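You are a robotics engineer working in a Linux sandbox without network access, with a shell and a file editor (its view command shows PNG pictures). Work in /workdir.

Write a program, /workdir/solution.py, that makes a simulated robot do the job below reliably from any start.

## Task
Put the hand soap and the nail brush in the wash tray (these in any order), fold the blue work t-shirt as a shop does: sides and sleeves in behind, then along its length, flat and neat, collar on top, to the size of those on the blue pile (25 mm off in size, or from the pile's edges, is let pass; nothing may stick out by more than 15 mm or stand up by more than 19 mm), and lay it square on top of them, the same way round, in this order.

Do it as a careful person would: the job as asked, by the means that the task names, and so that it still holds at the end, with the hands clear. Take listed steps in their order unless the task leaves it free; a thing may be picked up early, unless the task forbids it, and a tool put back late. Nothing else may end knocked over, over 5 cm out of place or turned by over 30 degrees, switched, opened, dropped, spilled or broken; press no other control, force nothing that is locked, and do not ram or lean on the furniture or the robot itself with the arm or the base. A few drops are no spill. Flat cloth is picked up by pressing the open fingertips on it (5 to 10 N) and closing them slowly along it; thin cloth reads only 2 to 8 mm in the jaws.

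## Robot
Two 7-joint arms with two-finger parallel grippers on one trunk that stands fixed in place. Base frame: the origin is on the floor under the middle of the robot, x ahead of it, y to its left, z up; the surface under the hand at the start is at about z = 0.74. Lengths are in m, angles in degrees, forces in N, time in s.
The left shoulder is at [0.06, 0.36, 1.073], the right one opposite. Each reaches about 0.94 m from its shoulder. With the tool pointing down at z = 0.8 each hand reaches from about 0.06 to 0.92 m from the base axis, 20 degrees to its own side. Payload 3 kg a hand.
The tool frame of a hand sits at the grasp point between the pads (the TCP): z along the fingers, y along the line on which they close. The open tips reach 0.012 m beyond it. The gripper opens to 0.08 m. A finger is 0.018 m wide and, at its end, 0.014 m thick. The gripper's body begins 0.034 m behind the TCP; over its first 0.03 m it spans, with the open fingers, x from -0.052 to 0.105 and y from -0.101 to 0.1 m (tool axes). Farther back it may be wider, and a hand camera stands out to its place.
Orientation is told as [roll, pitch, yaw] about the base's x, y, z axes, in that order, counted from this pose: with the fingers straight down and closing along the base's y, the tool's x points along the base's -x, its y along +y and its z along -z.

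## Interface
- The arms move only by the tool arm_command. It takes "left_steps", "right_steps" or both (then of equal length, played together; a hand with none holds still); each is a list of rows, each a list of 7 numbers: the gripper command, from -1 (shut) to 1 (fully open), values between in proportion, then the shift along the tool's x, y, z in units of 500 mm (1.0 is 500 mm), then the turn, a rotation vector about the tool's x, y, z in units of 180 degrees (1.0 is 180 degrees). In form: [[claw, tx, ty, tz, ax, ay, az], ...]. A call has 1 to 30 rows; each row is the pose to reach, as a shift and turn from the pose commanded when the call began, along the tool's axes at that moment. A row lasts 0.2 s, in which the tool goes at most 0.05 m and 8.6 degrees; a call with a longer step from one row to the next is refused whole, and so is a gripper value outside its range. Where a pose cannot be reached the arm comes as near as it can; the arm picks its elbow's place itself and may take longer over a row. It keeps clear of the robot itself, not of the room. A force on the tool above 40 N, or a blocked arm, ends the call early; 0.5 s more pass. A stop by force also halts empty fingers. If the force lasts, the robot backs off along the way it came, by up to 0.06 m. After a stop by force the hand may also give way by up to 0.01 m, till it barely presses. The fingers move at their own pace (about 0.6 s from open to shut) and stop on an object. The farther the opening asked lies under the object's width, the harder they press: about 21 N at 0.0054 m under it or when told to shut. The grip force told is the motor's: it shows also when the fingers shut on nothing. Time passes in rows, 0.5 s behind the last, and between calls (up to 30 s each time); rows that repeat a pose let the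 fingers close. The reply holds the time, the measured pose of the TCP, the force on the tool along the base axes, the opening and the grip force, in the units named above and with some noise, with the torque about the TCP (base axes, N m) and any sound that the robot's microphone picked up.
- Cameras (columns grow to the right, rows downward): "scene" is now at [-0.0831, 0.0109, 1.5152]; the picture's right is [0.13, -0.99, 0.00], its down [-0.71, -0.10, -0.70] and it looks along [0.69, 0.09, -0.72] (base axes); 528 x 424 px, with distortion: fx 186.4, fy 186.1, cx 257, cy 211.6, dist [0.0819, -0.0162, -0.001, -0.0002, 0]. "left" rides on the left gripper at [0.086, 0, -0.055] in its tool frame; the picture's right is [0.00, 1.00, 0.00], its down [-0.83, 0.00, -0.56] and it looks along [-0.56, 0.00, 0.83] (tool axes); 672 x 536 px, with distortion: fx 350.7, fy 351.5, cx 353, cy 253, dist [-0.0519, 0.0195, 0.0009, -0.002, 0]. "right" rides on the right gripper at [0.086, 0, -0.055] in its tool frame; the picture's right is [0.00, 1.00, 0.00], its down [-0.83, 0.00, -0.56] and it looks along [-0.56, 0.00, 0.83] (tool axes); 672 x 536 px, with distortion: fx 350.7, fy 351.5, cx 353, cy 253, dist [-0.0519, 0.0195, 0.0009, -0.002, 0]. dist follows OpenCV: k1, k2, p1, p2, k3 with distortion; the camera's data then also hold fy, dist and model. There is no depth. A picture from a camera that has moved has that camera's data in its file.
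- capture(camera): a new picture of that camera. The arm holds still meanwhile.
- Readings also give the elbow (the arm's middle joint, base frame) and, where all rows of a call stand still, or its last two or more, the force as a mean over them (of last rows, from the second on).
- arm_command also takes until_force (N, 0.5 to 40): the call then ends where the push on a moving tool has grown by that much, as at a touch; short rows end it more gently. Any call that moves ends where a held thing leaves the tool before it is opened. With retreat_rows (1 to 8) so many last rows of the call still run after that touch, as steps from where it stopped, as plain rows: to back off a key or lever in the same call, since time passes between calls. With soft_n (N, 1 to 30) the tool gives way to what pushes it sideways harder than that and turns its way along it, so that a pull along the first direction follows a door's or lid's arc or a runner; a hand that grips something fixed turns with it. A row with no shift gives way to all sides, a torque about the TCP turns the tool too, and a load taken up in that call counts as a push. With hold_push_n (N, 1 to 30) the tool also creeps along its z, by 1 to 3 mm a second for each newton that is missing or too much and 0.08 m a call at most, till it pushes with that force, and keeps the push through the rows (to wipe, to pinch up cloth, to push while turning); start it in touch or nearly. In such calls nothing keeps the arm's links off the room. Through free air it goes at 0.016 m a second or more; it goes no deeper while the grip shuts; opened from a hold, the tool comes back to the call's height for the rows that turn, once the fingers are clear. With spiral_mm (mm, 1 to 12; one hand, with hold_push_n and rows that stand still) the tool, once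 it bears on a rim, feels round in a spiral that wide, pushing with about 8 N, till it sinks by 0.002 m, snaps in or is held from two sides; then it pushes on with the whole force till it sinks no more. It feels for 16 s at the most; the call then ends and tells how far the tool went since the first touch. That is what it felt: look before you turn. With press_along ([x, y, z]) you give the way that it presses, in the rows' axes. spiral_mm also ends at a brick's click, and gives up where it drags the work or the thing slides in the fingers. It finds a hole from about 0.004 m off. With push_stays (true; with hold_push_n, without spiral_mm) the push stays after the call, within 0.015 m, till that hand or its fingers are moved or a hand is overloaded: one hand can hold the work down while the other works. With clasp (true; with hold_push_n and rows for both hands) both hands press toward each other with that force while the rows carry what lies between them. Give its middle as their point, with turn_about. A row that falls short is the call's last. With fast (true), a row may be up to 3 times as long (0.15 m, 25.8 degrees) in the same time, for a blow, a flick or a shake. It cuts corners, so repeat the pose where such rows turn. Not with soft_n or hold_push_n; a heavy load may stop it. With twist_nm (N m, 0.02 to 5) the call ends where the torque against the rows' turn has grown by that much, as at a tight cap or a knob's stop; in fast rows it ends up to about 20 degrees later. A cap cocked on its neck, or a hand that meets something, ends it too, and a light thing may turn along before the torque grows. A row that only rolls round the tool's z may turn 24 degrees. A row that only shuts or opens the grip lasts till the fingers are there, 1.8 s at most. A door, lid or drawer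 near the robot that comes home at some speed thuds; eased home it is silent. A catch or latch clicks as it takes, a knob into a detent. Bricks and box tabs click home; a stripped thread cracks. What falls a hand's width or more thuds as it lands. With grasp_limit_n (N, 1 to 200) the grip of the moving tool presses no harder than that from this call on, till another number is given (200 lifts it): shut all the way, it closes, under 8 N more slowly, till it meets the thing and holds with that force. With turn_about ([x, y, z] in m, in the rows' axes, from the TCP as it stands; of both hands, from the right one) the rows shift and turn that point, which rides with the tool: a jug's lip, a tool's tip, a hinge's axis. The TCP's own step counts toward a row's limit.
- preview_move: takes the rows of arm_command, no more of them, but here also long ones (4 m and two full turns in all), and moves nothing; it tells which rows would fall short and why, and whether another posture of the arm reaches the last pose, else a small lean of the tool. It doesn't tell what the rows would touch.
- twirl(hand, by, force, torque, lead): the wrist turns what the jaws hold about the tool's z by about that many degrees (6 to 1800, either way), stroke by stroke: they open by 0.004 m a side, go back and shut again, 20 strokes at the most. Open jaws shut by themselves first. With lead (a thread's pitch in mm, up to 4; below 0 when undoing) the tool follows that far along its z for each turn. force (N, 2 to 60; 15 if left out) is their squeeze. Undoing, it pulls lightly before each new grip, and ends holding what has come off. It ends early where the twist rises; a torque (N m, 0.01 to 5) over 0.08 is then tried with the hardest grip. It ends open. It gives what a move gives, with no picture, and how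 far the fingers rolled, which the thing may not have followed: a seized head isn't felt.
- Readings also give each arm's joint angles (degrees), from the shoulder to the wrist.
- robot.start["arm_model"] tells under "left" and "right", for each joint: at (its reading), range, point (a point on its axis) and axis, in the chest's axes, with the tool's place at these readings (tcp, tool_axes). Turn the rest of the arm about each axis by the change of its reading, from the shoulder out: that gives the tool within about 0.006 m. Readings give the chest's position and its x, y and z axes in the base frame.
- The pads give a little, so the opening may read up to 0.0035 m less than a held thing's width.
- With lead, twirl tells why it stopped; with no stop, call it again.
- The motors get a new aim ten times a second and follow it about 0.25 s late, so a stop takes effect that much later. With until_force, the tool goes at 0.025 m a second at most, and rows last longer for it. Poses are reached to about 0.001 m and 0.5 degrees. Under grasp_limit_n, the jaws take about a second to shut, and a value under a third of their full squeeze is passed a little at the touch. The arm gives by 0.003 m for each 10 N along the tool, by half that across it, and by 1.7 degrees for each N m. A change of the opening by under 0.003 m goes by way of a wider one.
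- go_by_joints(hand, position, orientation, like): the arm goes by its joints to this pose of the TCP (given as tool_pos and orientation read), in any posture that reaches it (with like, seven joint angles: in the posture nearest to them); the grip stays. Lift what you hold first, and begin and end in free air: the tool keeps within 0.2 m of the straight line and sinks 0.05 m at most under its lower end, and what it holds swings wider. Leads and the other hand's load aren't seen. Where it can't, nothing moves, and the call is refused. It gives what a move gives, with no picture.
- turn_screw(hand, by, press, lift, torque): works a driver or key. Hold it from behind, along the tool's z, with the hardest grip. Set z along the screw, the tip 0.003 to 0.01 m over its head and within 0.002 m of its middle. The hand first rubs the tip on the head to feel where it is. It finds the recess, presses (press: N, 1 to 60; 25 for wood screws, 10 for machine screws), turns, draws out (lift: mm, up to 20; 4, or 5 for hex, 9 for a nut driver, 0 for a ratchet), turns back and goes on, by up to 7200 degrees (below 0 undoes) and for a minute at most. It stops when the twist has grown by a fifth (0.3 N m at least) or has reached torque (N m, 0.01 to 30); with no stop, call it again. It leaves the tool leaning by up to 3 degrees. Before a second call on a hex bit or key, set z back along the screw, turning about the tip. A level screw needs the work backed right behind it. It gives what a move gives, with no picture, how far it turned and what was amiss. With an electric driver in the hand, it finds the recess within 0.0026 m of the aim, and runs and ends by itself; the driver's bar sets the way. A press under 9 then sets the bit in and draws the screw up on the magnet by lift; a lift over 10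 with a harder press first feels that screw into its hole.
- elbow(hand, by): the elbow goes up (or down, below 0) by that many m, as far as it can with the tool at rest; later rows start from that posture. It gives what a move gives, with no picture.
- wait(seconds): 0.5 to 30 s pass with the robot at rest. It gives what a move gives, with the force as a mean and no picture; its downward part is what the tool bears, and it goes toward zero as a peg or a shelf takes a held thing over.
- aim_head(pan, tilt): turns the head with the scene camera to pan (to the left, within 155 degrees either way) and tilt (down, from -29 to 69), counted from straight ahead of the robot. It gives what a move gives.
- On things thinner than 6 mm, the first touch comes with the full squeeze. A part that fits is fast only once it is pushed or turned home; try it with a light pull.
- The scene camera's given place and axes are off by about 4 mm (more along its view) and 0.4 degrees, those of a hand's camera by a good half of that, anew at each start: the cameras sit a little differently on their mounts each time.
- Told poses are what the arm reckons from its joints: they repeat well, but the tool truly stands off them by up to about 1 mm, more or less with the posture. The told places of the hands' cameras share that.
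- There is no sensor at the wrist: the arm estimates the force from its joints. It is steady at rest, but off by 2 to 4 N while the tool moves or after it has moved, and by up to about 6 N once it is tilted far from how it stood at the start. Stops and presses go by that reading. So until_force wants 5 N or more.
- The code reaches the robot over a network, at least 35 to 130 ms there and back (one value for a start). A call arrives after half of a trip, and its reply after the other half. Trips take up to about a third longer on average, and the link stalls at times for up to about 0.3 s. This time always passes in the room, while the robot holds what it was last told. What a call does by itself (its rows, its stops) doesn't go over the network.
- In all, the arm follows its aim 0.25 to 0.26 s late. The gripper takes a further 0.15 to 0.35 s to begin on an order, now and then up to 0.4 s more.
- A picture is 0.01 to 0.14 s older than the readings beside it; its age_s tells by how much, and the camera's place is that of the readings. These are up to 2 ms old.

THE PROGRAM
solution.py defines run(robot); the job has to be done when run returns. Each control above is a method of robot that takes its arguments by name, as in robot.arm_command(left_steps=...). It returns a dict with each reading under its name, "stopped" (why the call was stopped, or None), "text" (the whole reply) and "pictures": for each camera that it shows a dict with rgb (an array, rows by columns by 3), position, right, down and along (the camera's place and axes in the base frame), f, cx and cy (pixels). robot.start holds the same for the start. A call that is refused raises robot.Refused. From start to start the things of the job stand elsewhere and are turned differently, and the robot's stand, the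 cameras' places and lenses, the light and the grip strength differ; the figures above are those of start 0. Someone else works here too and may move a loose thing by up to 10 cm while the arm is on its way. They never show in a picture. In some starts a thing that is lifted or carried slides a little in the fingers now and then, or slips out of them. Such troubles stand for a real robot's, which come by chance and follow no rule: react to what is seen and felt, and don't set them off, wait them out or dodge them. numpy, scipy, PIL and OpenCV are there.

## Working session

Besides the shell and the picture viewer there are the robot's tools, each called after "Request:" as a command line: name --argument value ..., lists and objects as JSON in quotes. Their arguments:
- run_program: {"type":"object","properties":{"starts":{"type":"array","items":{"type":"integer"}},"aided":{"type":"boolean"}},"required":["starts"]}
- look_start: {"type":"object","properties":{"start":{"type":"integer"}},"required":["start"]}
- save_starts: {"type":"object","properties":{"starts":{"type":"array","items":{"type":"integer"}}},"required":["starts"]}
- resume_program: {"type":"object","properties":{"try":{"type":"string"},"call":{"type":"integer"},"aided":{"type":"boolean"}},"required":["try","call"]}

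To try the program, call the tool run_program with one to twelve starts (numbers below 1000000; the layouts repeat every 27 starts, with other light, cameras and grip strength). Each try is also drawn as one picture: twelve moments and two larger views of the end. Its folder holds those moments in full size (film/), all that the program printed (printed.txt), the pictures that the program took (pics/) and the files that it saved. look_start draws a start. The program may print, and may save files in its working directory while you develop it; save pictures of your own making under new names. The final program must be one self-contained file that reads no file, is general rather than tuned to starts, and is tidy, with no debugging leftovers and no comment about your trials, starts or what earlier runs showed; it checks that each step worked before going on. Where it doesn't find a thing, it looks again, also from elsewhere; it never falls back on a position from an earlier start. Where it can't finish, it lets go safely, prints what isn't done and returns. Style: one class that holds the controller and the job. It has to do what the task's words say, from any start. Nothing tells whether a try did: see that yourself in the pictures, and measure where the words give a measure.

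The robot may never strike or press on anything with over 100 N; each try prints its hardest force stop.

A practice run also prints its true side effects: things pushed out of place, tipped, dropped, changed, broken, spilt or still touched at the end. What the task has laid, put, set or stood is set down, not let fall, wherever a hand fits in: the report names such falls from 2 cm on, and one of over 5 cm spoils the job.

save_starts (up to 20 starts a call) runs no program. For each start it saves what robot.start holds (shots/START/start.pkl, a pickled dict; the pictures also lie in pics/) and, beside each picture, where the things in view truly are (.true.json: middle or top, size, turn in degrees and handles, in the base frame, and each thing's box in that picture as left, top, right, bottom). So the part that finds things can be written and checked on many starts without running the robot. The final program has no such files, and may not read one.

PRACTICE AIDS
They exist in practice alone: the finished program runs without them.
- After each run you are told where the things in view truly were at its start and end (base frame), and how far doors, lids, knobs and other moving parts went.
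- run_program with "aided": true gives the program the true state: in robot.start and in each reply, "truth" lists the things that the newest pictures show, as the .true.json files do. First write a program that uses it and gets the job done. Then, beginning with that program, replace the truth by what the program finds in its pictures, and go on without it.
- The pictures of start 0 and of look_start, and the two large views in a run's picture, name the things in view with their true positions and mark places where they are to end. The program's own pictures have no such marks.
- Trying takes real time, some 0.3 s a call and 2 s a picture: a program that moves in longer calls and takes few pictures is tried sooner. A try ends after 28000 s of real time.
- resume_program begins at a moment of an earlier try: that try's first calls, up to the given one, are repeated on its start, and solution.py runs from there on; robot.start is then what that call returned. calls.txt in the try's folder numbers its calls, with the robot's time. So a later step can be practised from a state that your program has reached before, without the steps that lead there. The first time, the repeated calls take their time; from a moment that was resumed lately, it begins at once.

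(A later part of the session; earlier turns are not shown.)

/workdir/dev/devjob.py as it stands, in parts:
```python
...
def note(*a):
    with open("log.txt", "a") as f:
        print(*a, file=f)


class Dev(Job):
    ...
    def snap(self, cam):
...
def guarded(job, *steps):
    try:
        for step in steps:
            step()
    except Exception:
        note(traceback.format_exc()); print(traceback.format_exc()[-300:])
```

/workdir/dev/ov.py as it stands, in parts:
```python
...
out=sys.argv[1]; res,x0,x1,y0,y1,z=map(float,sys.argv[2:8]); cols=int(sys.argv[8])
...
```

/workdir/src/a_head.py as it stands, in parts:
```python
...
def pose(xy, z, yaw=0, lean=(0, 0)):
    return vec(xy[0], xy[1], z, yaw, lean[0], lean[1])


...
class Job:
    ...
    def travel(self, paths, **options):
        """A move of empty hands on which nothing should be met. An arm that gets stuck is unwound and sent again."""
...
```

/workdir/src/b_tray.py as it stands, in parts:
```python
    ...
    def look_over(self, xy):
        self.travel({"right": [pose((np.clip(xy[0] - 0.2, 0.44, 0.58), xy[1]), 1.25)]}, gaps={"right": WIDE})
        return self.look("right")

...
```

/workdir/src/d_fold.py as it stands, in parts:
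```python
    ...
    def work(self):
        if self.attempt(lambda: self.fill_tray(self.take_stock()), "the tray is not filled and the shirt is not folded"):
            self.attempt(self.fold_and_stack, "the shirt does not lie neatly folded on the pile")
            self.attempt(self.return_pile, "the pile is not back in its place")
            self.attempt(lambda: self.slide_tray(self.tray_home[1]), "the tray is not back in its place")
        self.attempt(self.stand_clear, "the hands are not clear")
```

```bash
cd /workdir; cat src/d_fold.py; cat dev/mk2.sh dev/devjob.py dev/r10.py
```

```text
    # ---- folding ----

    def fold_sides(self, hem, shoulder):
        """Lift the shirt by the far fold line, lay the near side down backward, then the middle over both sides."""
        heading = heading_of(hem - shoulder)
        spots = {"left": tips_at("left", hem - HEM_INSET * unit(heading), PRESSED - 0.001, heading - 180),
                 "right": tips_at("right", shoulder + SHOULDER_INSET * unit(heading), PRESSED - 0.001, heading)}
        self.travel({hand: [shifted(spot, z=0.12)] for hand, spot in spots.items()})
        self.pinch(spots)
        right, far = -0.06, self.table_front + 0.02 + FOLDED_WIDTH
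        left = right + FOLD_LINE - HEM_INSET - SHOULDER_INSET + 0.008

        def at(back, height, skew=0.0, short=0.0):
            return ((far - back + skew, left - 1.2 * short), TABLE + height), ((far - back - skew, right - short), TABLE + height)

        self.lead([at(0.08, 0.2, short=0.06), at(0.05, 0.5, 0.012), at(0.145, 0.382, 0.012)], (-90, 90))
        self.lead([at(0.285, 0.269, 0.012), at(0.315, 0.245, 0.012)], (-90, 90), speed=0.15)
        self.lead([at(0.26, 0.225), at(RIDGE + 0.07, 0.068), at(RIDGE, 0.022)], (-90, 90), speed=0.15)
        self.let_go(0.04, [(0.02, 0, 0.025)] * 2)

    def measure_strip(self):
        """The shirt with its sides in: [x, y between the collar's peaks, heading toward them, length, width]."""
        points = GRID[self.find_shirt(0.2, CLOTH + 0.004)]
        ys, far = profile(points, 0, 1)
        near = profile(points, 0, -1)[1]
        body = (ys > ys[0] + 0.07) & (ys < ys[-1] - 0.05)
        slope, offset = fit_line(ys[body], (far + near)[body] / 2)
        axis = vec(offset, 0, heading_of((-slope, -1)))
        local = in_frame(points, axis)
        collar, hem = local[np.abs(local[:, 1]) < 0.1, 0].max(), local[np.abs(local[:, 1]) < 0.1, 0].min()
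        fold = local[np.abs(local[:, 0] - collar + FOLDED_LENGTH) < 0.02, 1]
        return vec(*from_frame(axis, collar, (fold.max() + fold.min()) / 2), axis[2], collar - hem, np.ptp(fold))

    @staticmethod
    def across(middle, z, heading, half, leans, pitch=0):
        """Both hands' poses on a fold that lies across a heading, their wrists leaning outward."""
        left, ahead = unit(heading + 90), pitch * unit(heading)
        return {"left": reaching("left", middle + half * left, z, heading - 90, lean=ahead - leans[0] * left),
                "right": reaching("right", middle - half * left, z, heading + 90, lean=ahead + leans[1] * left)}

    def lift_by_cross_fold(self, strip):
        """Pinch the cross fold near both ends and lift it, so that the two halves hang back to back. Tells half the hands' span."""
        fold, half = from_frame(strip, -FOLDED_LENGTH, 0), strip[4] / 2 - EDGE_INSET
        left = unit(strip[2] + 90)
        spots = {"left": tips_at("left", fold + half * left, PRESSED, strip[2] - 90, 12),
                 "right": tips_at("right", fold - half * left, PRESSED - 0.001, strip[2] + 90, 24)}
        self.travel({"left": [pose((0.7, fold[1] + 0.2), 1.05, -90), shifted(spots["left"], (0, 0.05), 0.15)],
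                     "right": [pose((0.55, -0.25), 1.0), shifted(spots["right"], (0, -0.25), 0.12)]})
        self.travel({hand: [shifted(spot, z=0.07)] for hand, spot in spots.items()})
        self.pinch(spots)
        self.sweep([self.across(fold + (0, -0.04), 0.87, -85, half, (12, 26)), self.across(fold + (0, -0.15), 1.03, -70, half, (12, 26)),
                    self.across(vec(0.68, -0.08), 1.15, -45, half, (12, 30))])
        return half

    def lay_on_pile(self, half):
        """Lay the hanging shirt on the pile, the collar first, and draw it smooth toward the near edge."""
        def over(ahead, height, leans, pitch):
            return self.across(from_frame(self.pile, ahead - PILE_BEHIND, 0), PILE_TOP + height, self.pile[2], half, leans, pitch)

        self.sweep([self.across(vec(0.73, -0.19), 1.16, -5, half, (20, 24)), over(0.36, 0.375, (30, 15), 0)], rest=3)
        self.sweep([over(0.35, 0.34, (30, 15), 0), over(0.19, 0.2, (30, 20), 15), over(0.07, 0.075, (30, 24), 30),
                    over(0.02, 0.03, (30, 24), 45)], speed=0.14)
        self.let_go(0.026, [-axes_of(self.aim[hand])[:, 2] * (0.045, 0.045, 0.022) for hand in HANDS])

    def misfit(self, picture):
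        """How far the edges of the shirt on the pile are from the pile's (left, right, fold, collar), and how far any bit sticks out."""
        mask = ndimage.binary_fill_holes(self.seen(picture, "blue", PILE_TOP + 0.01)) & covered_by(self.pile, 0.15)
        local = in_frame(GRID[patches(grown(grown(mask, -0.002), 0.002), 0.02)[0]], self.pile)
        offsets, bulges = [], []
        for axis, side, edge in ((1, 1, FOLDED_WIDTH / 2), (1, -1, FOLDED_WIDTH / 2), (0, -1, PILE_BEHIND), (0, 1, PILE_AHEAD - 0.015)):
            stations, reach = profile(local, axis, side)
            usual = np.median(side * reach[np.abs(stations - stations.mean()) < 0.4 * np.ptp(stations)])
            offsets.append(usual - edge)
            bulges.append((side * reach).max() - usual)
        return vec(*offsets), vec(*bulges)

    # ---- the job ----

    def put_down(self):
        """Lower whatever is still held onto the table, and let go."""
        held = [hand for hand in HANDS if self.gap[hand] == 0 and self.opening(hand) > ONE_PLY]
        if held:
            ends = {hand: pose((0.7, np.clip(self.aim[hand][1], *sorted((0.1, SHOULDER[hand][1] + 0.05)))), TABLE + 0.03, self.aim[hand][3]) for hand in held}
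            self.move({hand: [pose(end, max(self.aim[hand][2], TABLE + 0.1), end[3]), shifted(end, z=0.03)] for hand, end in ends.items()})
            self.move({hand: [shifted(end, z=-0.015)] for hand, end in ends.items()}, until_force=6)
        self.grip(dict.fromkeys(HANDS, WIDE), rows=1)

    def stand_clear(self):
        self.travel({hand: self.way_up(hand, SHOULDER[hand][1]) for hand in HANDS}, gaps=dict.fromkeys(HANDS, WIDE))

    def attempt(self, step, undone):
        """Run a step; where it fails, let go safely and tell what is not done."""
        try:
            step()
            return True
        except (RuntimeError, self.robot.Refused) as trouble:
            print(f"Not done: {undone} ({trouble}).")
            self.put_down()
            return False

    def fold_and_stack(self):
        self.slide_tray(min(self.table_end - 0.04, 0.68))
        self.fold_sides(*self.spread_shirt())
        strip = self.measure_strip()
        self.fetch_pile()
        self.lay_on_pile(self.lift_by_cross_fold(strip))
        self.travel({"left": [pose((0.5, 0.1), 1.0, -45)], "right": [pose((0.45, self.pile[1] - 0.1), 1.05, 60)]})
        self.misfit(self.look_over(self.pile))

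    def work(self):
        if self.attempt(lambda: self.fill_tray(self.take_stock()), "the tray is not filled and the shirt is not folded"):
            self.attempt(self.fold_and_stack, "the shirt does not lie neatly folded on the pile")
            self.attempt(self.return_pile, "the pile is not back in its place")
            self.attempt(lambda: self.slide_tray(self.tray_home[1]), "the tray is not back in its place")
        self.attempt(self.stand_clear, "the hands are not clear")
#!/bin/bash
cat /workdir/src/[a-y]_*.py /workdir/dev/devjob.py "$@" > /workdir/solution.py; python -c "import ast;ast.parse(open('/workdir/solution.py').read())"


import time, traceback, json
np.set_printoptions(suppress=True, precision=3, linewidth=200)
T0 = time.time()


def note(*a):
    with open("log.txt", "a") as f:
        print(*a, file=f)


class Dev(Job):
    calls = 0

    def __init__(self, robot):
        if "clock" not in robot.start:
            robot.start = robot.wait(seconds=0.5)
        super().__init__(robot)
        for h in HANDS:
            o = self.opening(h)
            self.gap[h] = 0 if o < 0.02 else WIDE if o > 0.07 else o

    def play(self, rows, **options):
        goal = {h: r[-1][0] for h, r in rows.items()}
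        ok = super().play(rows, **options)
        self.calls += (len(next(iter(rows.values()))) + 29) // 30
        s = self.state
        who = [f.name for f in traceback.extract_stack()[:-1] if f.name not in ("play", "move", "travel", "run", "<module>") and "runpy" not in f.filename]
        note(f"#{self.calls} t={s['clock']:.1f} r={time.time()-T0:.0f}", ">".join(who[-2:]), options or "", "STOP " + str(s["stopped"])[:70] if s["stopped"] else "")
        for h in rows:
            m = self.measured(h, self.aim[h][3]); e = m - goal[h]
            off = f" OFF {e}" if np.linalg.norm(e[:3]) > 0.004 or np.abs(e[3:]).max() > 2 else ""
            note("     ", h[0], m[:3], m[3:].round(), "op", self.opening(h), "F", s[h + "_force"], off)
            if s["stopped"] or "OFF" in off: note("        q", s[h + "_joint angles"])
        t = [l for l in s["text"].split("\n") if not l.startswith(("left_", "right_", "clock", "chest", "head"))]
        if s["stopped"] or "out of reach" in s["text"] or any(np.linalg.norm(self.measured(h, 0)[:3] - goal[h][:3]) > 0.02 for h in rows): note("        TEXT", " | ".join(t)[:600])
        return ok

    def look(self, hand):
        p = self.snap(hand)
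        return self.sort_colours(hand, dict(p))

    def snap(self, cam):
        s = self.robot.capture(camera=cam); self.calls += 1
        t = s.get("truth"); t = (t["things"] if isinstance(t, dict) else t) or []
        sh = [x for x in t if x["name"] == "blue work t-shirt" and "own_corners" in x]
        note(f"#{self.calls} pic {cam}", {k: sh[0][k] for k in ("own_corners", "neck", "top_z")} if sh else "")
        for x in t:
            if x["name"] == "folded blue t-shirt" and x["centre"][2] > 0.76: note("      true pile", x["centre"], x["yaw"] + 90)
        return s["pictures"][cam]

    def spot(self, picture, name):
        b = super().spot(picture, name)
        note("   spot", name, b)
        return b


def guarded(job, *steps):
    try:
        for step in steps:
            step()
    except Exception:
        note(traceback.format_exc()); print(traceback.format_exc()[-300:])

def run(robot):
    j = Dev(robot)
    j.table_front, j.table_end = 0.534, 0.70
    j.pile = vec(0.83, -0.5, 14, 0.372, 0.286)
    def go():
        j.fetch_pile()
        strip = j.measure_strip(); note("strip", strip)
        j.fold_onto_pile(strip)
    guarded(j, go)
    j.travel({"left": [pose((0.5, 0.2), 1.1)], "right": [pose((0.45, j.pile[1]), 1.2)]}, gaps=dict.fromkeys(HANDS, WIDE))
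    j.snap("right"); j.snap("scene")
```

```bash
cd /workdir; cat > src/z_run.py <<'EOF'


def run(robot):
    Job(robot).work()
EOF
cat > dev/full.py <<'EOF'


class Full(Dev):
    def holding(self):
        self.snap("scene")
        super().holding()

    def side_fold_line(self, mask):
        r = super().side_fold_line(mask); note("   FOLDLINE", r)
        return r

    def measure_strip(self):
        r = super().measure_strip(); note("   STRIP", r); print("strip", r)
        return r

    def misfit(self, picture):
        r = super().misfit(picture); note("   MISFIT", r); print("misfit", r)
        return r

    def attempt(self, step, undone):
        def wrapped():
            try:
                step()
            except Exception as e:
                note(traceback.format_exc()); self.snap("scene")
                raise RuntimeError(str(e))
        return super().attempt(wrapped, undone)

    def inspect(self):
        self.look_over(self.pile); self.snap("scene")
        self.travel({"right": [pose((0.5, -0.6), 1.1)], "left": [pose((0.68, self.pile[1] + 0.42), 1.0, -90, (0, -40)), pose((0.72, self.pile[1] + 0.36), 0.85, -90, (0, -50))]})
        self.snap("left")


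def run(robot):
    j = Full(robot)
    j.work()
    guarded(j, j.inspect)
EOF
dev/mk2.sh dev/full.py; cat dev/fv.py; cat dev/pv.py; cat dev/t2.py
```

```text
# fv.py rundir : final view + scene crops
import sys,glob,re; sys.path.insert(0,'/workdir/dev')
from pv import *
d=sys.argv[1]; log=open(d+'/log.txt').read()
t=re.findall(r'true pile \[([\d.-]+), ([\d.-]+), [\d.]+\] ([\d.-]+)',log)[-1]; t=list(map(float,t))
R=sorted(glob.glob(d+'/pics/*_right.png'))[-1]; S=sorted(glob.glob(d+'/pics/*_scene.png'))[-5:]
a=pv(R,*t,0.79,0.00065)[:,:,::-1]; H=a.shape[0]
ims=[cv2.resize(np.clip(cv2.imread(f)[80:290,240:450]*1.35,0,255).astype(np.uint8),(H//2,H//2),interpolation=cv2.INTER_CUBIC) for f in S]
ims=(ims+[np.zeros_like(ims[0])]*6)[:6]
cv2.imwrite('/workdir/tmp/a.png',np.hstack([a[:H//2*2],np.vstack([np.hstack(ims[:3]),np.hstack(ims[3:])])]))
# pv.py out z cols  file:x,y,heading ...   top view in the pile's frame with the true rectangle
import sys; sys.path.insert(0,'/workdir/dev')
from vis import *
def pv(f,x,y,h,z,res=0.0009):
    c=load(f); g=1.35*150/np.percentile(c['rgb'].max(2),75)
    A,L=np.meshgrid(np.arange(0.26,-0.26,-res),np.arange(0.22,-0.22,-res),indexing='ij'); a=np.radians(h)
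    P=np.stack([x+A*np.cos(a)-L*np.sin(a),y+A*np.sin(a)+L*np.cos(a),np.full_like(A,z)],-1)
    uv=project(c,P).astype(np.float32)
    im=np.clip(cv2.remap(c['rgb'],uv[...,0],uv[...,1],cv2.INTER_CUBIC)*g,0,255).astype(np.uint8)
    px=lambda a,l:(int(round((0.22-l)/res)),int(round((0.26-a)/res)))
    cv2.rectangle(im,px(0.186,0.143),px(-0.186,-0.143),(255,0,0),1)
    for a in np.arange(-0.2,0.21,0.05):
        for l in np.arange(-0.2,0.21,0.05): cv2.drawMarker(im,px(a,l),(255,255,255),cv2.MARKER_CROSS,4)
    cv2.putText(im,f.replace('runs/','').replace('/pics','')[:-4],(5,14),0,0.45,(0,0,0),1,cv2.LINE_AA)
    return im
if __name__=='__main__':
    ims=[pv(s.split(':')[0],*map(float,s.split(':')[1].split(',')),float(sys.argv[2])) for s in sys.argv[4:]]; cols=int(sys.argv[3])
    while len(ims)%cols: ims.append(np.zeros_like(ims[0]))
    save(sys.argv[1],np.vstack([np.hstack(ims[i:i+cols]) for i in range(0,len(ims),cols)]))
import sys,glob,json; sys.path.insert(0,'/workdir/dev'); import vis
src=''.join(open(f).read() for f in sorted(glob.glob('/workdir/src/[a-y]_*.py'))); exec(src)
np.set_printoptions(suppress=True,precision=3,linewidth=200)
def job(front=0.534,end=0.70):
    j=Job.__new__(Job); j.table_colour={}; j.table_front=front; j.table_end=end; j.pile=vec(0.83,-0.5,0,0.35,0.278); return j
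def pic(j,f):
    hand='left' if 'left' in f else 'right'
    import os; first=sorted(glob.glob(os.path.dirname(f)+f'/*_{hand}.png'))
    first=[x for x in first if not x.endswith('000_'+hand+'.png')][0]
    if hand not in j.table_colour: j.sort_colours(hand,vis.load(first))
    return j.sort_colours(hand,vis.load(f))
if __name__=='__main__':
    for f in '013_start17/pics/065_left.png 013_start0/pics/080_left.png 013_start11/pics/081_left.png 013_start15/pics/081_left.png 013_start25/pics/065_left.png 013_start3/pics/080_left.png'.split():
        j=job(); print(f,j.side_fold_line(j.shirt_in(pic(j,'/workdir/runs/'+f),CLOTH)))
    j=job(); j.pile=vec(0.631,-0.347,18.4,0.348,0.275); print(j.misfit(pic(j,'/workdir/runs/028_start17/pics/121_right.png')))
    j=job(); j.pile=vec(0.631,-0.347,18.4,0.348,0.275); print(j.misfit(pic(j,'/workdir/runs/028_start17/pics/094_right.png')))
    print(j.spot(pic(j,'/workdir/runs/028_start17/pics/121_right.png'),'pile'))
```

Request:
run_program --starts '[1,4,7,13,19,22,25,26]' --aided true

```text
start 1: the program ran to its end; ended at 317 s after 151 calls; force stops 2, the hardest at 40 N; side effects: none; picture: runs/029_start1/film.png
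truly, at the start (base frame, m): hand soap middle [0.606, -0.103, 0.752], turned -61.0 degrees; wash tray top [0.695, 0.33, 0.744], turned -90.0 degrees; nail brush middle [0.589, -0.272, 0.753], turned -77.0 degrees; blue work t-shirt middle [0.768, -0.025, 0.764], its own corners (two of the hem, then the upper outer ends) [[0.737, 0.151, 0.75], [0.764, 0.064, 0.741], [0.823, 0.102, 0.741], [0.798, 0.022, 0.784]], the middle of its top edge [0.762, 0.011, 0.776], 22% lying open; wash tray middle [0.695, 0.33, 0.751], turned -90.0 degrees; folded blue t-shirt middle [0.821, -0.409, 0.769], turned -90.0 degrees; folded blue t-shirt middle [0.827, -0.418, 0.749], turned -93.0 degrees
truly, at the end (base frame, m): blue work t-shirt middle [0.793, -0.417, 0.796], its own corners (two of the hem, then the upper outer ends) [[0.928, -0.342, 0.791], [0.918, -0.512, 0.794], [0.875, -0.419, 0.787], [0.881, -0.454, 0.8]], the middle of its top edge [0.965, -0.416, 0.781], 27% lying open; folded blue t-shirt middle [0.809, -0.408, 0.769], turned -87.0 degrees; folded blue t-shirt middle [0.814, -0.407, 0.749], turned -88.0 degrees
strip [  0.69   -0.101 -89.512   0.68    0.254]
misfit (array([0.002, 0.007, 0.014, 0.012]), array([0.003, 0.004, 0.002, 0.021]))

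start 4: the program ran to its end; ended at 471 s after 220 calls; force stops 10, the hardest at 40 N; side effects: shop pile was pushed out of place; picture: runs/029_start4/film.png
truly, at the start (base frame, m): hand soap middle [0.667, -0.247, 0.752], turned -103.0 degrees; wash tray top [0.695, 0.33, 0.744], turned -90.0 degrees; nail brush middle [0.585, -0.322, 0.753], turned -85.0 degrees; blue work t-shirt middle [0.768, -0.025, 0.764], its own corners (two of the hem, then the upper outer ends) [[0.737, 0.15, 0.75], [0.764, 0.064, 0.741], [0.823, 0.102, 0.741], [0.798, 0.021, 0.784]], the middle of its top edge [0.762, 0.011, 0.776], 22% lying open; wash tray middle [0.695, 0.33, 0.751], turned -90.0 degrees
truly, at the end (base frame, m): blue work t-shirt middle [0.63, -0.511, 0.792], its own corners (two of the hem, then the upper outer ends) [[0.8, -0.467, 0.785], [0.707, -0.666, 0.757], [0.719, -0.63, 0.787], [0.611, -0.635, 0.799]], the middle of its top edge [0.813, -0.434, 0.802], 29% lying open; folded blue t-shirt middle [0.655, -0.509, 0.769], turned -93.0 degrees; folded blue t-shirt middle [0.665, -0.516, 0.749], turned -94.0 degrees
strip [  0.683  -0.137 -88.731   0.724   0.266]
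misfit (array([0.008, 0.018, 0.008, 0.001]), array([0.007, 0.019, 0.003, 0.018]))
Not done: the pile is not back in its place (the pile does not slide back).

start 7: the program ran to its end; ended at 187 s after 91 calls; force stops 0; side effects: none; picture: runs/029_start7/film.png
truly, at the start (base frame, m): hand soap middle [0.593, -0.199, 0.752], turned -76.0 degrees; wash tray top [0.695, 0.33, 0.744], turned -90.0 degrees; nail brush middle [0.585, -0.336, 0.753], turned -104.0 degrees; blue work t-shirt middle [0.768, -0.025, 0.764], its own corners (two of the hem, then the upper outer ends) [[0.737, 0.15, 0.75], [0.764, 0.064, 0.741], [0.823, 0.102, 0.741], [0.798, 0.021, 0.784]], the middle of its top edge [0.762, 0.011, 0.776], 22% lying open; wash tray middle [0.695, 0.33, 0.751], turned -90.0 degrees; folded blue t-shirt middle [0.831, -0.421, 0.769], turned -96.0 degrees
truly, at the end (base frame, m): hand soap middle [0.725, 0.32, 0.756], turned -90.0 degrees; wash tray top [0.696, 0.327, 0.744], turned -90.0 degrees; nail brush middle [0.657, 0.325, 0.757], turned -89.0 degrees; blue work t-shirt middle [0.656, 0.081, 0.711], its own corners (two of the hem, then the upper outer ends) [[0.791, 0.356, 0.745], [0.523, 0.4, 0.726], [0.509, -0.009, 0.467], [0.933, -0.042, 0.741]], the middle of its top edge [0.578, -0.163, 0.742], 50% lying open; folded blue t-shirt middle [0.831, -0.421, 0.769], turned -96.0 degrees; folded blue t-shirt middle [0.835, -0.435, 0.749], turned -98.0 degrees; wash tray middle [0.696, 0.327, 0.751], turned -90.0 degrees
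Not done: the shirt does not lie neatly folded on the pile (a hand does not get where it should (out of reach)).

start 13: the program ran to its end; ended at 176 s after 86 calls; force stops 0; side effects: none; picture: runs/029_start13/film.png
truly, at the start (base frame, m): hand soap middle [0.607, -0.181, 0.752], turned -85.0 degrees; wash tray top [0.695, 0.33, 0.744], turned -90.0 degrees; nail brush middle [0.669, -0.236, 0.753], turned -92.0 degrees; blue work t-shirt middle [0.768, -0.025, 0.764], its own corners (two of the hem, then the upper outer ends) [[0.737, 0.15, 0.75], [0.764, 0.064, 0.741], [0.823, 0.102, 0.741], [0.798, 0.021, 0.784]], the middle of its top edge [0.762, 0.011, 0.776], 22% lying open; wash tray middle [0.695, 0.33, 0.751], turned -90.0 degrees
truly, at the end (base frame, m): hand soap middle [0.72, 0.323, 0.756], turned -90.0 degrees; wash tray top [0.692, 0.33, 0.744], turned -90.0 degrees; nail brush middle [0.651, 0.329, 0.757], turned -90.0 degrees; blue work t-shirt middle [0.655, 0.085, 0.714], its own corners (two of the hem, then the upper outer ends) [[0.797, 0.359, 0.748], [0.518, 0.4, 0.726], [0.501, -0.061, 0.484], [0.935, 0.012, 0.741]], the middle of its top edge [0.57, -0.073, 0.742], 45% lying open; folded blue t-shirt middle [0.869, -0.472, 0.769], turned -93.0 degrees; folded blue t-shirt middle [0.874, -0.484, 0.749], turned -95.0 degrees
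Not done: the shirt does not lie neatly folded on the pile (a hand does not get where it should (out of reach)).

start 19: the program ran to its end; ended at 239 s after 118 calls; force stops 0; side effects: none; picture: runs/029_start19/film.png
truly, at the start (base frame, m): hand soap middle [0.69, -0.267, 0.752], turned -82.0 degrees; wash tray top [0.695, 0.33, 0.744], turned -90.0 degrees; nail brush middle [0.608, -0.252, 0.753], turned -92.0 degrees; blue work t-shirt middle [0.768, -0.025, 0.764], its own corners (two of the hem, then the upper outer ends) [[0.737, 0.151, 0.75], [0.764, 0.064, 0.741], [0.823, 0.102, 0.741], [0.798, 0.022, 0.784]], the middle of its top edge [0.762, 0.011, 0.776], 22% lying open; wash tray middle [0.695, 0.33, 0.751], turned -90.0 degrees; folded blue t-shirt middle [0.792, -0.533, 0.769], turned -93.0 degrees; folded blue t-shirt middle [0.797, -0.545, 0.749], turned -95.0 degrees
truly, at the end (base frame, m): blue work t-shirt middle [0.653, 0.087, 0.712], its own corners (two of the hem, then the upper outer ends) [[0.786, 0.37, 0.749], [0.523, 0.409, 0.72], [0.511, -0.063, 0.47], [0.895, 0.057, 0.741]], the middle of its top edge [0.574, -0.127, 0.742], 46% lying open; folded blue t-shirt middle [0.792, -0.533, 0.769], turned -93.0 degrees; folded blue t-shirt middle [0.797, -0.545, 0.749], turned -95.0 degrees
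Not done: the shirt does not lie neatly folded on the pile (a hand does not get where it should (out of reach)).

start 22: the program ran to its end; ended at 181 s after 87 calls; force stops 0; side effects: none; picture: runs/029_start22/film.png
truly, at the start (base frame, m): hand soap middle [0.615, -0.183, 0.752], turned -90.0 degrees; wash tray top [0.695, 0.33, 0.744], turned -90.0 degrees; nail brush middle [0.586, -0.337, 0.753], turned -103.0 degrees; blue work t-shirt middle [0.768, -0.025, 0.764], its own corners (two of the hem, then the upper outer ends) [[0.737, 0.151, 0.75], [0.764, 0.064, 0.741], [0.823, 0.102, 0.741], [0.798, 0.022, 0.784]], the middle of its top edge [0.762, 0.011, 0.776], 22% lying open; wash tray middle [0.695, 0.33, 0.751], turned -90.0 degrees; folded blue t-shirt middle [0.835, -0.419, 0.769], turned -85.0 degrees; folded blue t-shirt middle [0.84, -0.423, 0.749], turned -88.0 degrees
truly, at the end (base frame, m): hand soap middle [0.724, 0.325, 0.756], turned -90.0 degrees; wash tray top [0.695, 0.331, 0.744], turned -90.0 degrees; nail brush middle [0.656, 0.33, 0.757], turned -90.0 degrees; blue work t-shirt middle [0.652, 0.085, 0.713], its own corners (two of the hem, then the upper outer ends) [[0.795, 0.356, 0.745], [0.517, 0.404, 0.724], [0.505, -0.058, 0.477], [0.904, 0.052, 0.741]], the middle of its top edge [0.57, -0.1, 0.742], 45% lying open; folded blue t-shirt middle [0.835, -0.419, 0.769], turned -85.0 degrees; folded blue t-shirt middle [0.84, -0.423, 0.749], turned -88.0 degrees; wash tray middle [0.695, 0.331, 0.751], turned -90.0 degrees
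Not done: the shirt does not lie neatly folded on the pile (a hand does not get where it should (out of reach)).

start 25: the program ran to its end; ended at 413 s after 192 calls; force stops 9, the hardest at 40 N; side effects: none; picture: runs/029_start25/film.png
truly, at the start (base frame, m): hand soap middle [0.582, 0.018, 0.752], turned -83.0 degrees; wash tray top [0.695, 0.43, 0.744], turned -90.0 degrees; nail brush middle [0.615, -0.149, 0.753], turned -72.0 degrees; blue work t-shirt middle [0.768, 0.075, 0.764], its own corners (two of the hem, then the upper outer ends) [[0.737, 0.25, 0.75], [0.764, 0.164, 0.741], [0.823, 0.202, 0.741], [0.798, 0.121, 0.784]], the middle of its top edge [0.762, 0.111, 0.776], 22% lying open; wash tray middle [0.695, 0.43, 0.751], turned -90.0 degrees
truly, at the end (base frame, m): blue work t-shirt middle [0.821, -0.415, 0.794], its own corners (two of the hem, then the upper outer ends) [[0.95, -0.305, 0.789], [0.958, -0.478, 0.785], [0.917, -0.424, 0.789], [0.9, -0.433, 0.799]], the middle of its top edge [0.97, -0.326, 0.781], 28% lying open; folded blue t-shirt middle [0.833, -0.407, 0.769], turned -74.0 degrees; folded blue t-shirt middle [0.839, -0.41, 0.749], turned -75.0 degrees
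strip [  0.694  -0.14  -89.127   0.707   0.261]
misfit (array([0.003, 0.011, 0.013, 0.006]), array([0.004, 0.011, 0.003, 0.026]))

start 26: the program ran to its end; ended at 297 s after 133 calls; force stops 1, the hardest at 40 N; side effects: none; picture: runs/029_start26/film.png
truly, at the start (base frame, m): hand soap middle [0.63, -0.143, 0.752], turned -93.0 degrees; wash tray top [0.695, 0.33, 0.744], turned -90.0 degrees; nail brush middle [0.674, -0.286, 0.753], turned -93.0 degrees; blue work t-shirt middle [0.768, -0.025, 0.764], its own corners (two of the hem, then the upper outer ends) [[0.737, 0.15, 0.75], [0.764, 0.064, 0.741], [0.823, 0.102, 0.741], [0.798, 0.021, 0.784]], the middle of its top edge [0.762, 0.011, 0.776], 22% lying open; wash tray middle [0.695, 0.33, 0.751], turned -90.0 degrees
truly, at the end (base frame, m): blue work t-shirt middle [0.765, -0.536, 0.794], its own corners (two of the hem, then the upper outer ends) [[0.904, -0.438, 0.785], [0.902, -0.598, 0.784], [0.883, -0.535, 0.786], [0.871, -0.546, 0.802]], the middle of its top edge [0.887, -0.401, 0.781], 28% lying open; folded blue t-shirt middle [0.772, -0.524, 0.769], turned -65.0 degrees; folded blue t-shirt middle [0.775, -0.535, 0.749], turned -67.0 degrees
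strip [  0.66   -0.114 -91.011   0.709   0.241]
misfit (array([0.002, 0.004, 0.01 , 0.003]), array([0.016, 0.02 , 0.003, 0.023]))
```

```bash
cd /workdir; for s in 7 13 19 22; do echo == $s; grep -n -A8 "FOLDLINE" runs/029_start$s/log.txt | cut -c1-330 | head -24; done
```

```text
== 7
155:   FOLDLINE None
156-#66 t=133.5 r=701 spread_shirt>take_far_side  
157-      l [0.869 0.395 0.912] [-0. 10. -0.] op 0.08 F [1.8, -0.4, 1.6]  OFF [-0.007 -0.005  0.007 -0.117 -0.4   -0.218]
158-        q [-20.8, 59.4, 32.3, 59.0, -30.9, 59.2, 9.1]
159-      r [ 0.939 -0.068  0.915] [175.  54.   0.] op 0.0796 F [-1.4, 2.3, 0.7]  OFF [-0.01  -0.012  0.008 -4.651 -1.939  0.013]
160-        q [17.3, 81.7, 4.2, 27.3, -45.4, 24.0, -125.3]
161-        TEXT right hand out of reach, approached as far as the arm can: row 3 (row 3: the arm is stretched; short by 0.005 m and 1.0 degrees) | left joints allow a turn about the tool's z of: [220.0, -120.0] | right joints allow a turn about the tool's z of: [250.0, -80.0]
162-#67 t=134.9 r=703 take_far_side>pinch  
163-      l [0.871 0.397 0.889] [-0. 10. -0.] op 0.056 F [0.4, -0.8, 1.2]  OFF [-0.005 -0.004  0.117 -0.117 -0.3   -0.218]
== 13
151:   FOLDLINE None
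152-#66 t=132.6 r=685 spread_shirt>take_far_side  
153-      l [0.86  0.395 0.92 ] [0. 9. 0.] op 0.0797 F [-0.1, 0.6, 0.4]  OFF [-0.015 -0.012  0.015  0.1   -0.9    0.016]
154-        q [-22.1, 56.8, 33.0, 62.9, -31.2, 59.0, 10.3]
155-      r [ 0.923 -0.017  0.923] [170.  58.  -0.] op 0.0799 F [1.3, -1.0, 0.4]  OFF [ -0.023  -0.03    0.017 -10.218  -3.552  -0.009]
156-        q [21.1, 82.7, 3.2, 24.7, -54.4, 24.8, -109.1]
157-        TEXT right hand out of reach, approached as far as the arm can: row 3 (row 3: the arm is stretched; short by 0.009 m and 2.0 degrees) | left joints allow a turn about the tool's z of: [230.0, -120.0] | right joints allow a turn about the tool's z of: [240.0, -100.0]
158-#67 t=133.9 r=686 take_far_side>unwind  
159-      r [ 0.923 -0.017  0.992] [170.  59.   0.] op 0.0799 F [-0.1, 0.0, 0.3] 
== 19
217:   FOLDLINE None
218-#93 t=181.5 r=756 spread_shirt>take_far_side  
219-      l [0.873 0.415 0.906] [-0. 10. -0.] op 0.0801 F [0.8, -0.1, 0.9] 
220-      r [0.9   0.032 0.912] [177.  69.   0.] op 0.0796 F [-1.1, -1.5, -0.2]  OFF [-0.009 -0.011  0.007 -3.388 -1.42   0.208]
221-        q [22.9, 85.3, 10.5, 22.4, -87.4, 25.6, -91.0]
222-        TEXT right hand out of reach, approached as far as the arm can: row 5 (row 5: the arm is stretched; short by 0.011 m and 3.0 degrees) | left joints allow a turn about the tool's z of: [220.0, -120.0] | right joints allow a turn about the tool's z of: [210.0, -120.0]
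223-#94 t=184.2 r=758 take_far_side>pinch  
224-      l [0.873 0.416 0.885] [-0. 10. -0.] op 0.0559 F [-0.6, -0.2, 0.9]  OFF [-0.001 -0.     0.114 -0.117 -0.1   -0.218]
225-        q [-19.3, 61.6, 27.4, 57.2, -27.1, 56.7, 5.9]
== 22
155:   FOLDLINE None
156-#66 t=134.5 r=700 spread_shirt>take_far_side  
157-      l [0.879 0.398 0.905] [-0. 10.  0.] op 0.0799 F [-1.3, -0.8, -1.3] 
158-      r [0.889 0.015 0.904] [180.  70.  -0.] op 0.0799 F [-1.9, -1.3, 2.2] 
159-#67 t=136.5 r=702 take_far_side>pinch  
160-      l [0.878 0.398 0.801] [-0. 10.  0.] op 0.0558 F [1.1, -0.9, -1.6]  OFF [ 0.    -0.     0.029 -0.183 -0.299  0.167]
161-        q [-15.8, 71.8, 26.0, 50.4, -29.5, 53.1, 7.2]
162-      r [0.887 0.013 0.824] [180.  70.  -0.] op 0.0561 F [-0.6, -0.8, 2.0]  OFF [-0.002 -0.003  0.054 -0.18  -0.001 -0.398]
163-        q [28.5, 91.4, -19.4, 22.5, -72.5, 19.7, -78.9]
```

View /workdir/runs/029_start1/film.png

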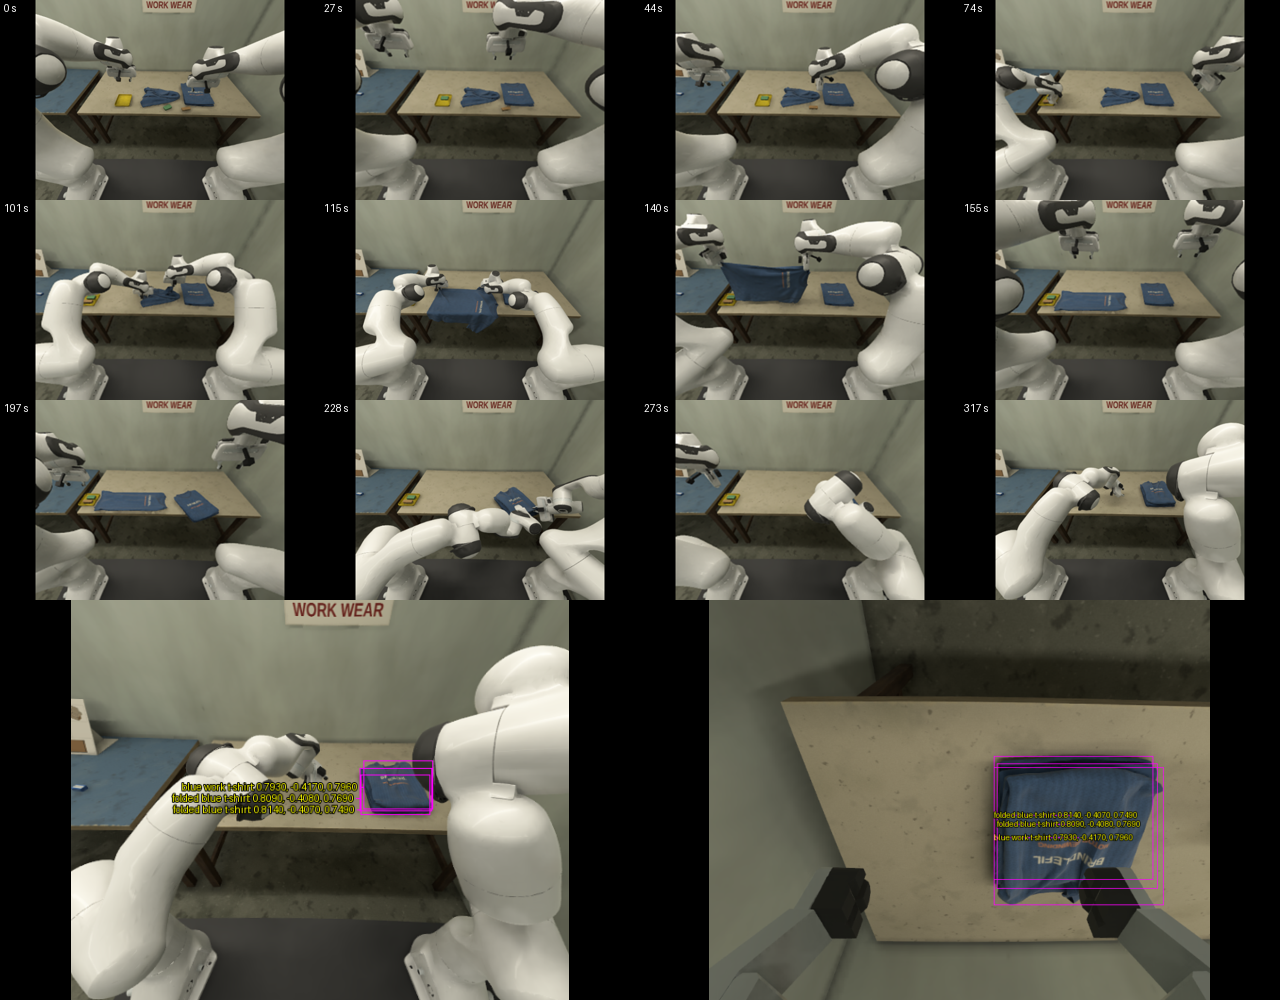

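```bash
cd /workdir; fs=""; for s in 7 13 19 22 1 4 25 26; do n=$(grep -B1 "FOLDLINE" runs/029_start$s/log.txt | head -1 | sed 's/#\([0-9]*\).*/\1/'); f=$(printf "runs/029_start$s/pics/%03d_left.png" $n); ls $f; fs="$fs $f"; done; grep -h FOLDLINE runs/029_start*/log.txt; python dev/ov.py tmp/a.png 0.0022 0.42 1.05 -0.4 0.6 0.744 3 $fs; cat dev/ov.py
```

```text
   FOLDLINE (array([0.79 , 0.418]), array([ 0.716, -0.179]))
   FOLDLINE None
   FOLDLINE None
   FOLDLINE None
   FOLDLINE None
   FOLDLINE (array([0.796, 0.41 ]), array([ 0.634, -0.178]))
   FOLDLINE (array([0.77 , 0.427]), array([ 0.62 , -0.176]))
   FOLDLINE (array([0.769, 0.421]), array([ 0.634, -0.175]))
   FOLDLINE None
# ov.py out res x0 x1 y0 y1 z cols files...   top views
import sys; sys.path.insert(0,'/workdir/dev')
from vis import *
out=sys.argv[1]; res,x0,x1,y0,y1,z=map(float,sys.argv[2:8]); cols=int(sys.argv[8])
ims=[]
for f in sys.argv[9:]:
    c=load(f); g=150/np.percentile(c['rgb'].max(2),75)
    im=ortho(c,z,(x0,x1),(y0,y1),res,gain=g*1.35)
    cv2.putText(im,f.replace('runs/','').replace('/pics','')[:-4],(30,14),0,0.45,(0,0,0),1,cv2.LINE_AA); ims.append(im)
while len(ims)%cols: ims.append(np.zeros_like(ims[0]))
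save(out,np.vstack([np.hstack(ims[i:i+cols]) for i in range(0,len(ims),cols)]))ls: cannot access 'runs/029_start7/pics/064_left.png': No such file or directory
ls: cannot access 'runs/029_start13/pics/064_left.png': No such file or directory
ls: cannot access 'runs/029_start19/pics/091_left.png': No such file or directory
ls: cannot access 'runs/029_start22/pics/064_left.png': No such file or directory
ls: cannot access 'runs/029_start1/pics/064_left.png': No such file or directory
ls: cannot access 'runs/029_start4/pics/077_left.png': No such file or directory
ls: cannot access 'runs/029_start25/pics/051_left.png': No such file or directory
ls: cannot access 'runs/029_start26/pics/064_left.png': No such file or directory
Traceback (most recent call last):
  File "/workdir/dev/ov.py", line 7, in <module>
    c=load(f); g=150/np.percentile(c['rgb'].max(2),75)
  File "/workdir/dev/vis.py", line 3, in load
    c=json.load(open(f[:-4]+'.json'))
                ~~~~^^^^^^^^^^^^^^^^
FileNotFoundError: [Errno 2] No such file or directory: 'runs/029_start7/pics/064_left.json'
```

View /workdir/tmp/a.png

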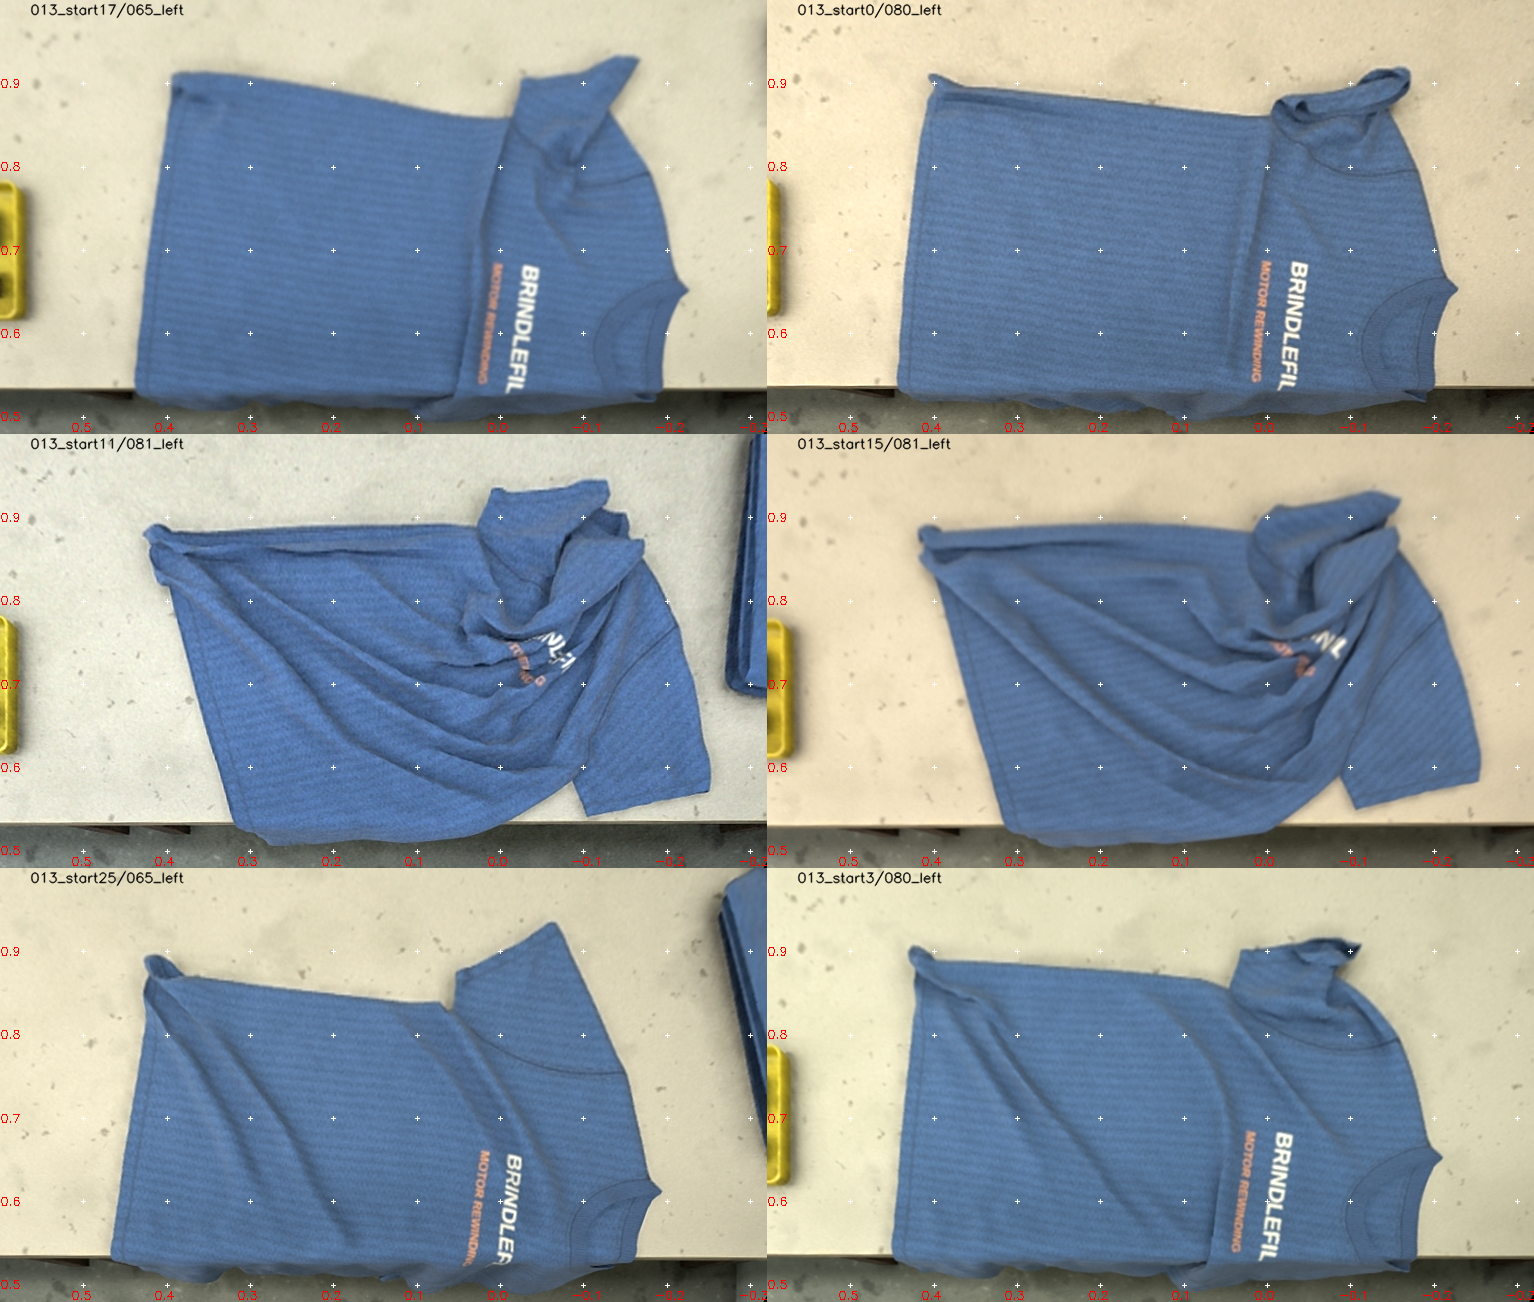

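```bash
cd /workdir; ls runs/029_start7/pics/*.png | xargs -n1 basename | tr '\n' ' '; echo; grep "pic " runs/029_start7/log.txt | cut -c1-20 | tr '\n' ' '; echo; sed -n 60,68p runs/029_start7/calls.txt | cut -c1-100
```

```text
000_left.png 000_right.png 000_scene.png 002_left.png 003_right.png 006_left.png 017_left.png 019_right.png 020_left.png 023_right.png 033_right.png 036_left.png 046_left.png 054_left.png 057_left.png 066_left.png 073_scene.png 075_scene.png 077_scene.png 082_left.png 100_scene.png 108_left.png 111_right.png 112_scene.png 114_left.png 
#2 pic left {'own_co #3 pic right {'own_c #5 pic left {'own_co #13 pic left {'own_c #15 pic right {'own_ #16 pic left {'own_c #18 pic right {'own_ #26 pic right {'own_ #28 pic left {'own_c #36 pic left {'own_c #42 pic left {'own_c #44 pic left {'own_c #51 pic left {'own_c #56 pic scene {'own_ #58 pic scene {'own_ #60 pic scene {'own_ #64 pic left {'own_c #74 pic scene {'own_ #81 pic left {'own_c #84 pic right {'own_ #85 pic scene {'own_ #87 pic left {'own_c 
60 116.4 s capture
61 117.6 s arm_command
62 119.3 s arm_command
63 125.3 s arm_command
64 125.4 s capture
65 132.2 s arm_command
66 133.5 s arm_command
67 134.9 s arm_command
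68 136.4 s arm_command
```

```bash
cd /workdir; cat > dev/pf.py <<'EOF'
# pf.py MARK [offset] rundirs... : the picture taken last before each MARK line in log.txt (offset pictures later)
import sys,glob,os
def before(d,mark,off=0):
    pics=[f for f in sorted(glob.glob(d+'/pics/*.png')) if not os.path.basename(f).startswith('000_')]
    k=-1; out=[]
    for l in open(d+'/log.txt'):
        if l.startswith('#') and ' pic ' in l: k+=1
        if mark in l and 0<=k+off<len(pics): out.append(pics[k+off])
    return out
if __name__=='__main__':
    for d in sys.argv[3:]: print(*before(d,sys.argv[1],int(sys.argv[2])))
EOF
fs=$(python dev/pf.py FOLDLINE 0 runs/029_start{7,13,19,22,1,4,25,26}); echo $fs;  python dev/ov.py tmp/a.png 0.0018 0.45 1.0 -0.3 0.55 0.744 3 $fs
```

```text
runs/029_start7/pics/082_left.png runs/029_start13/pics/081_left.png runs/029_start19/pics/114_left.png runs/029_start22/pics/082_left.png runs/029_start1/pics/081_left.png runs/029_start4/pics/097_left.png runs/029_start25/pics/064_left.png runs/029_start25/pics/083_left.png runs/029_start26/pics/081_left.png
```

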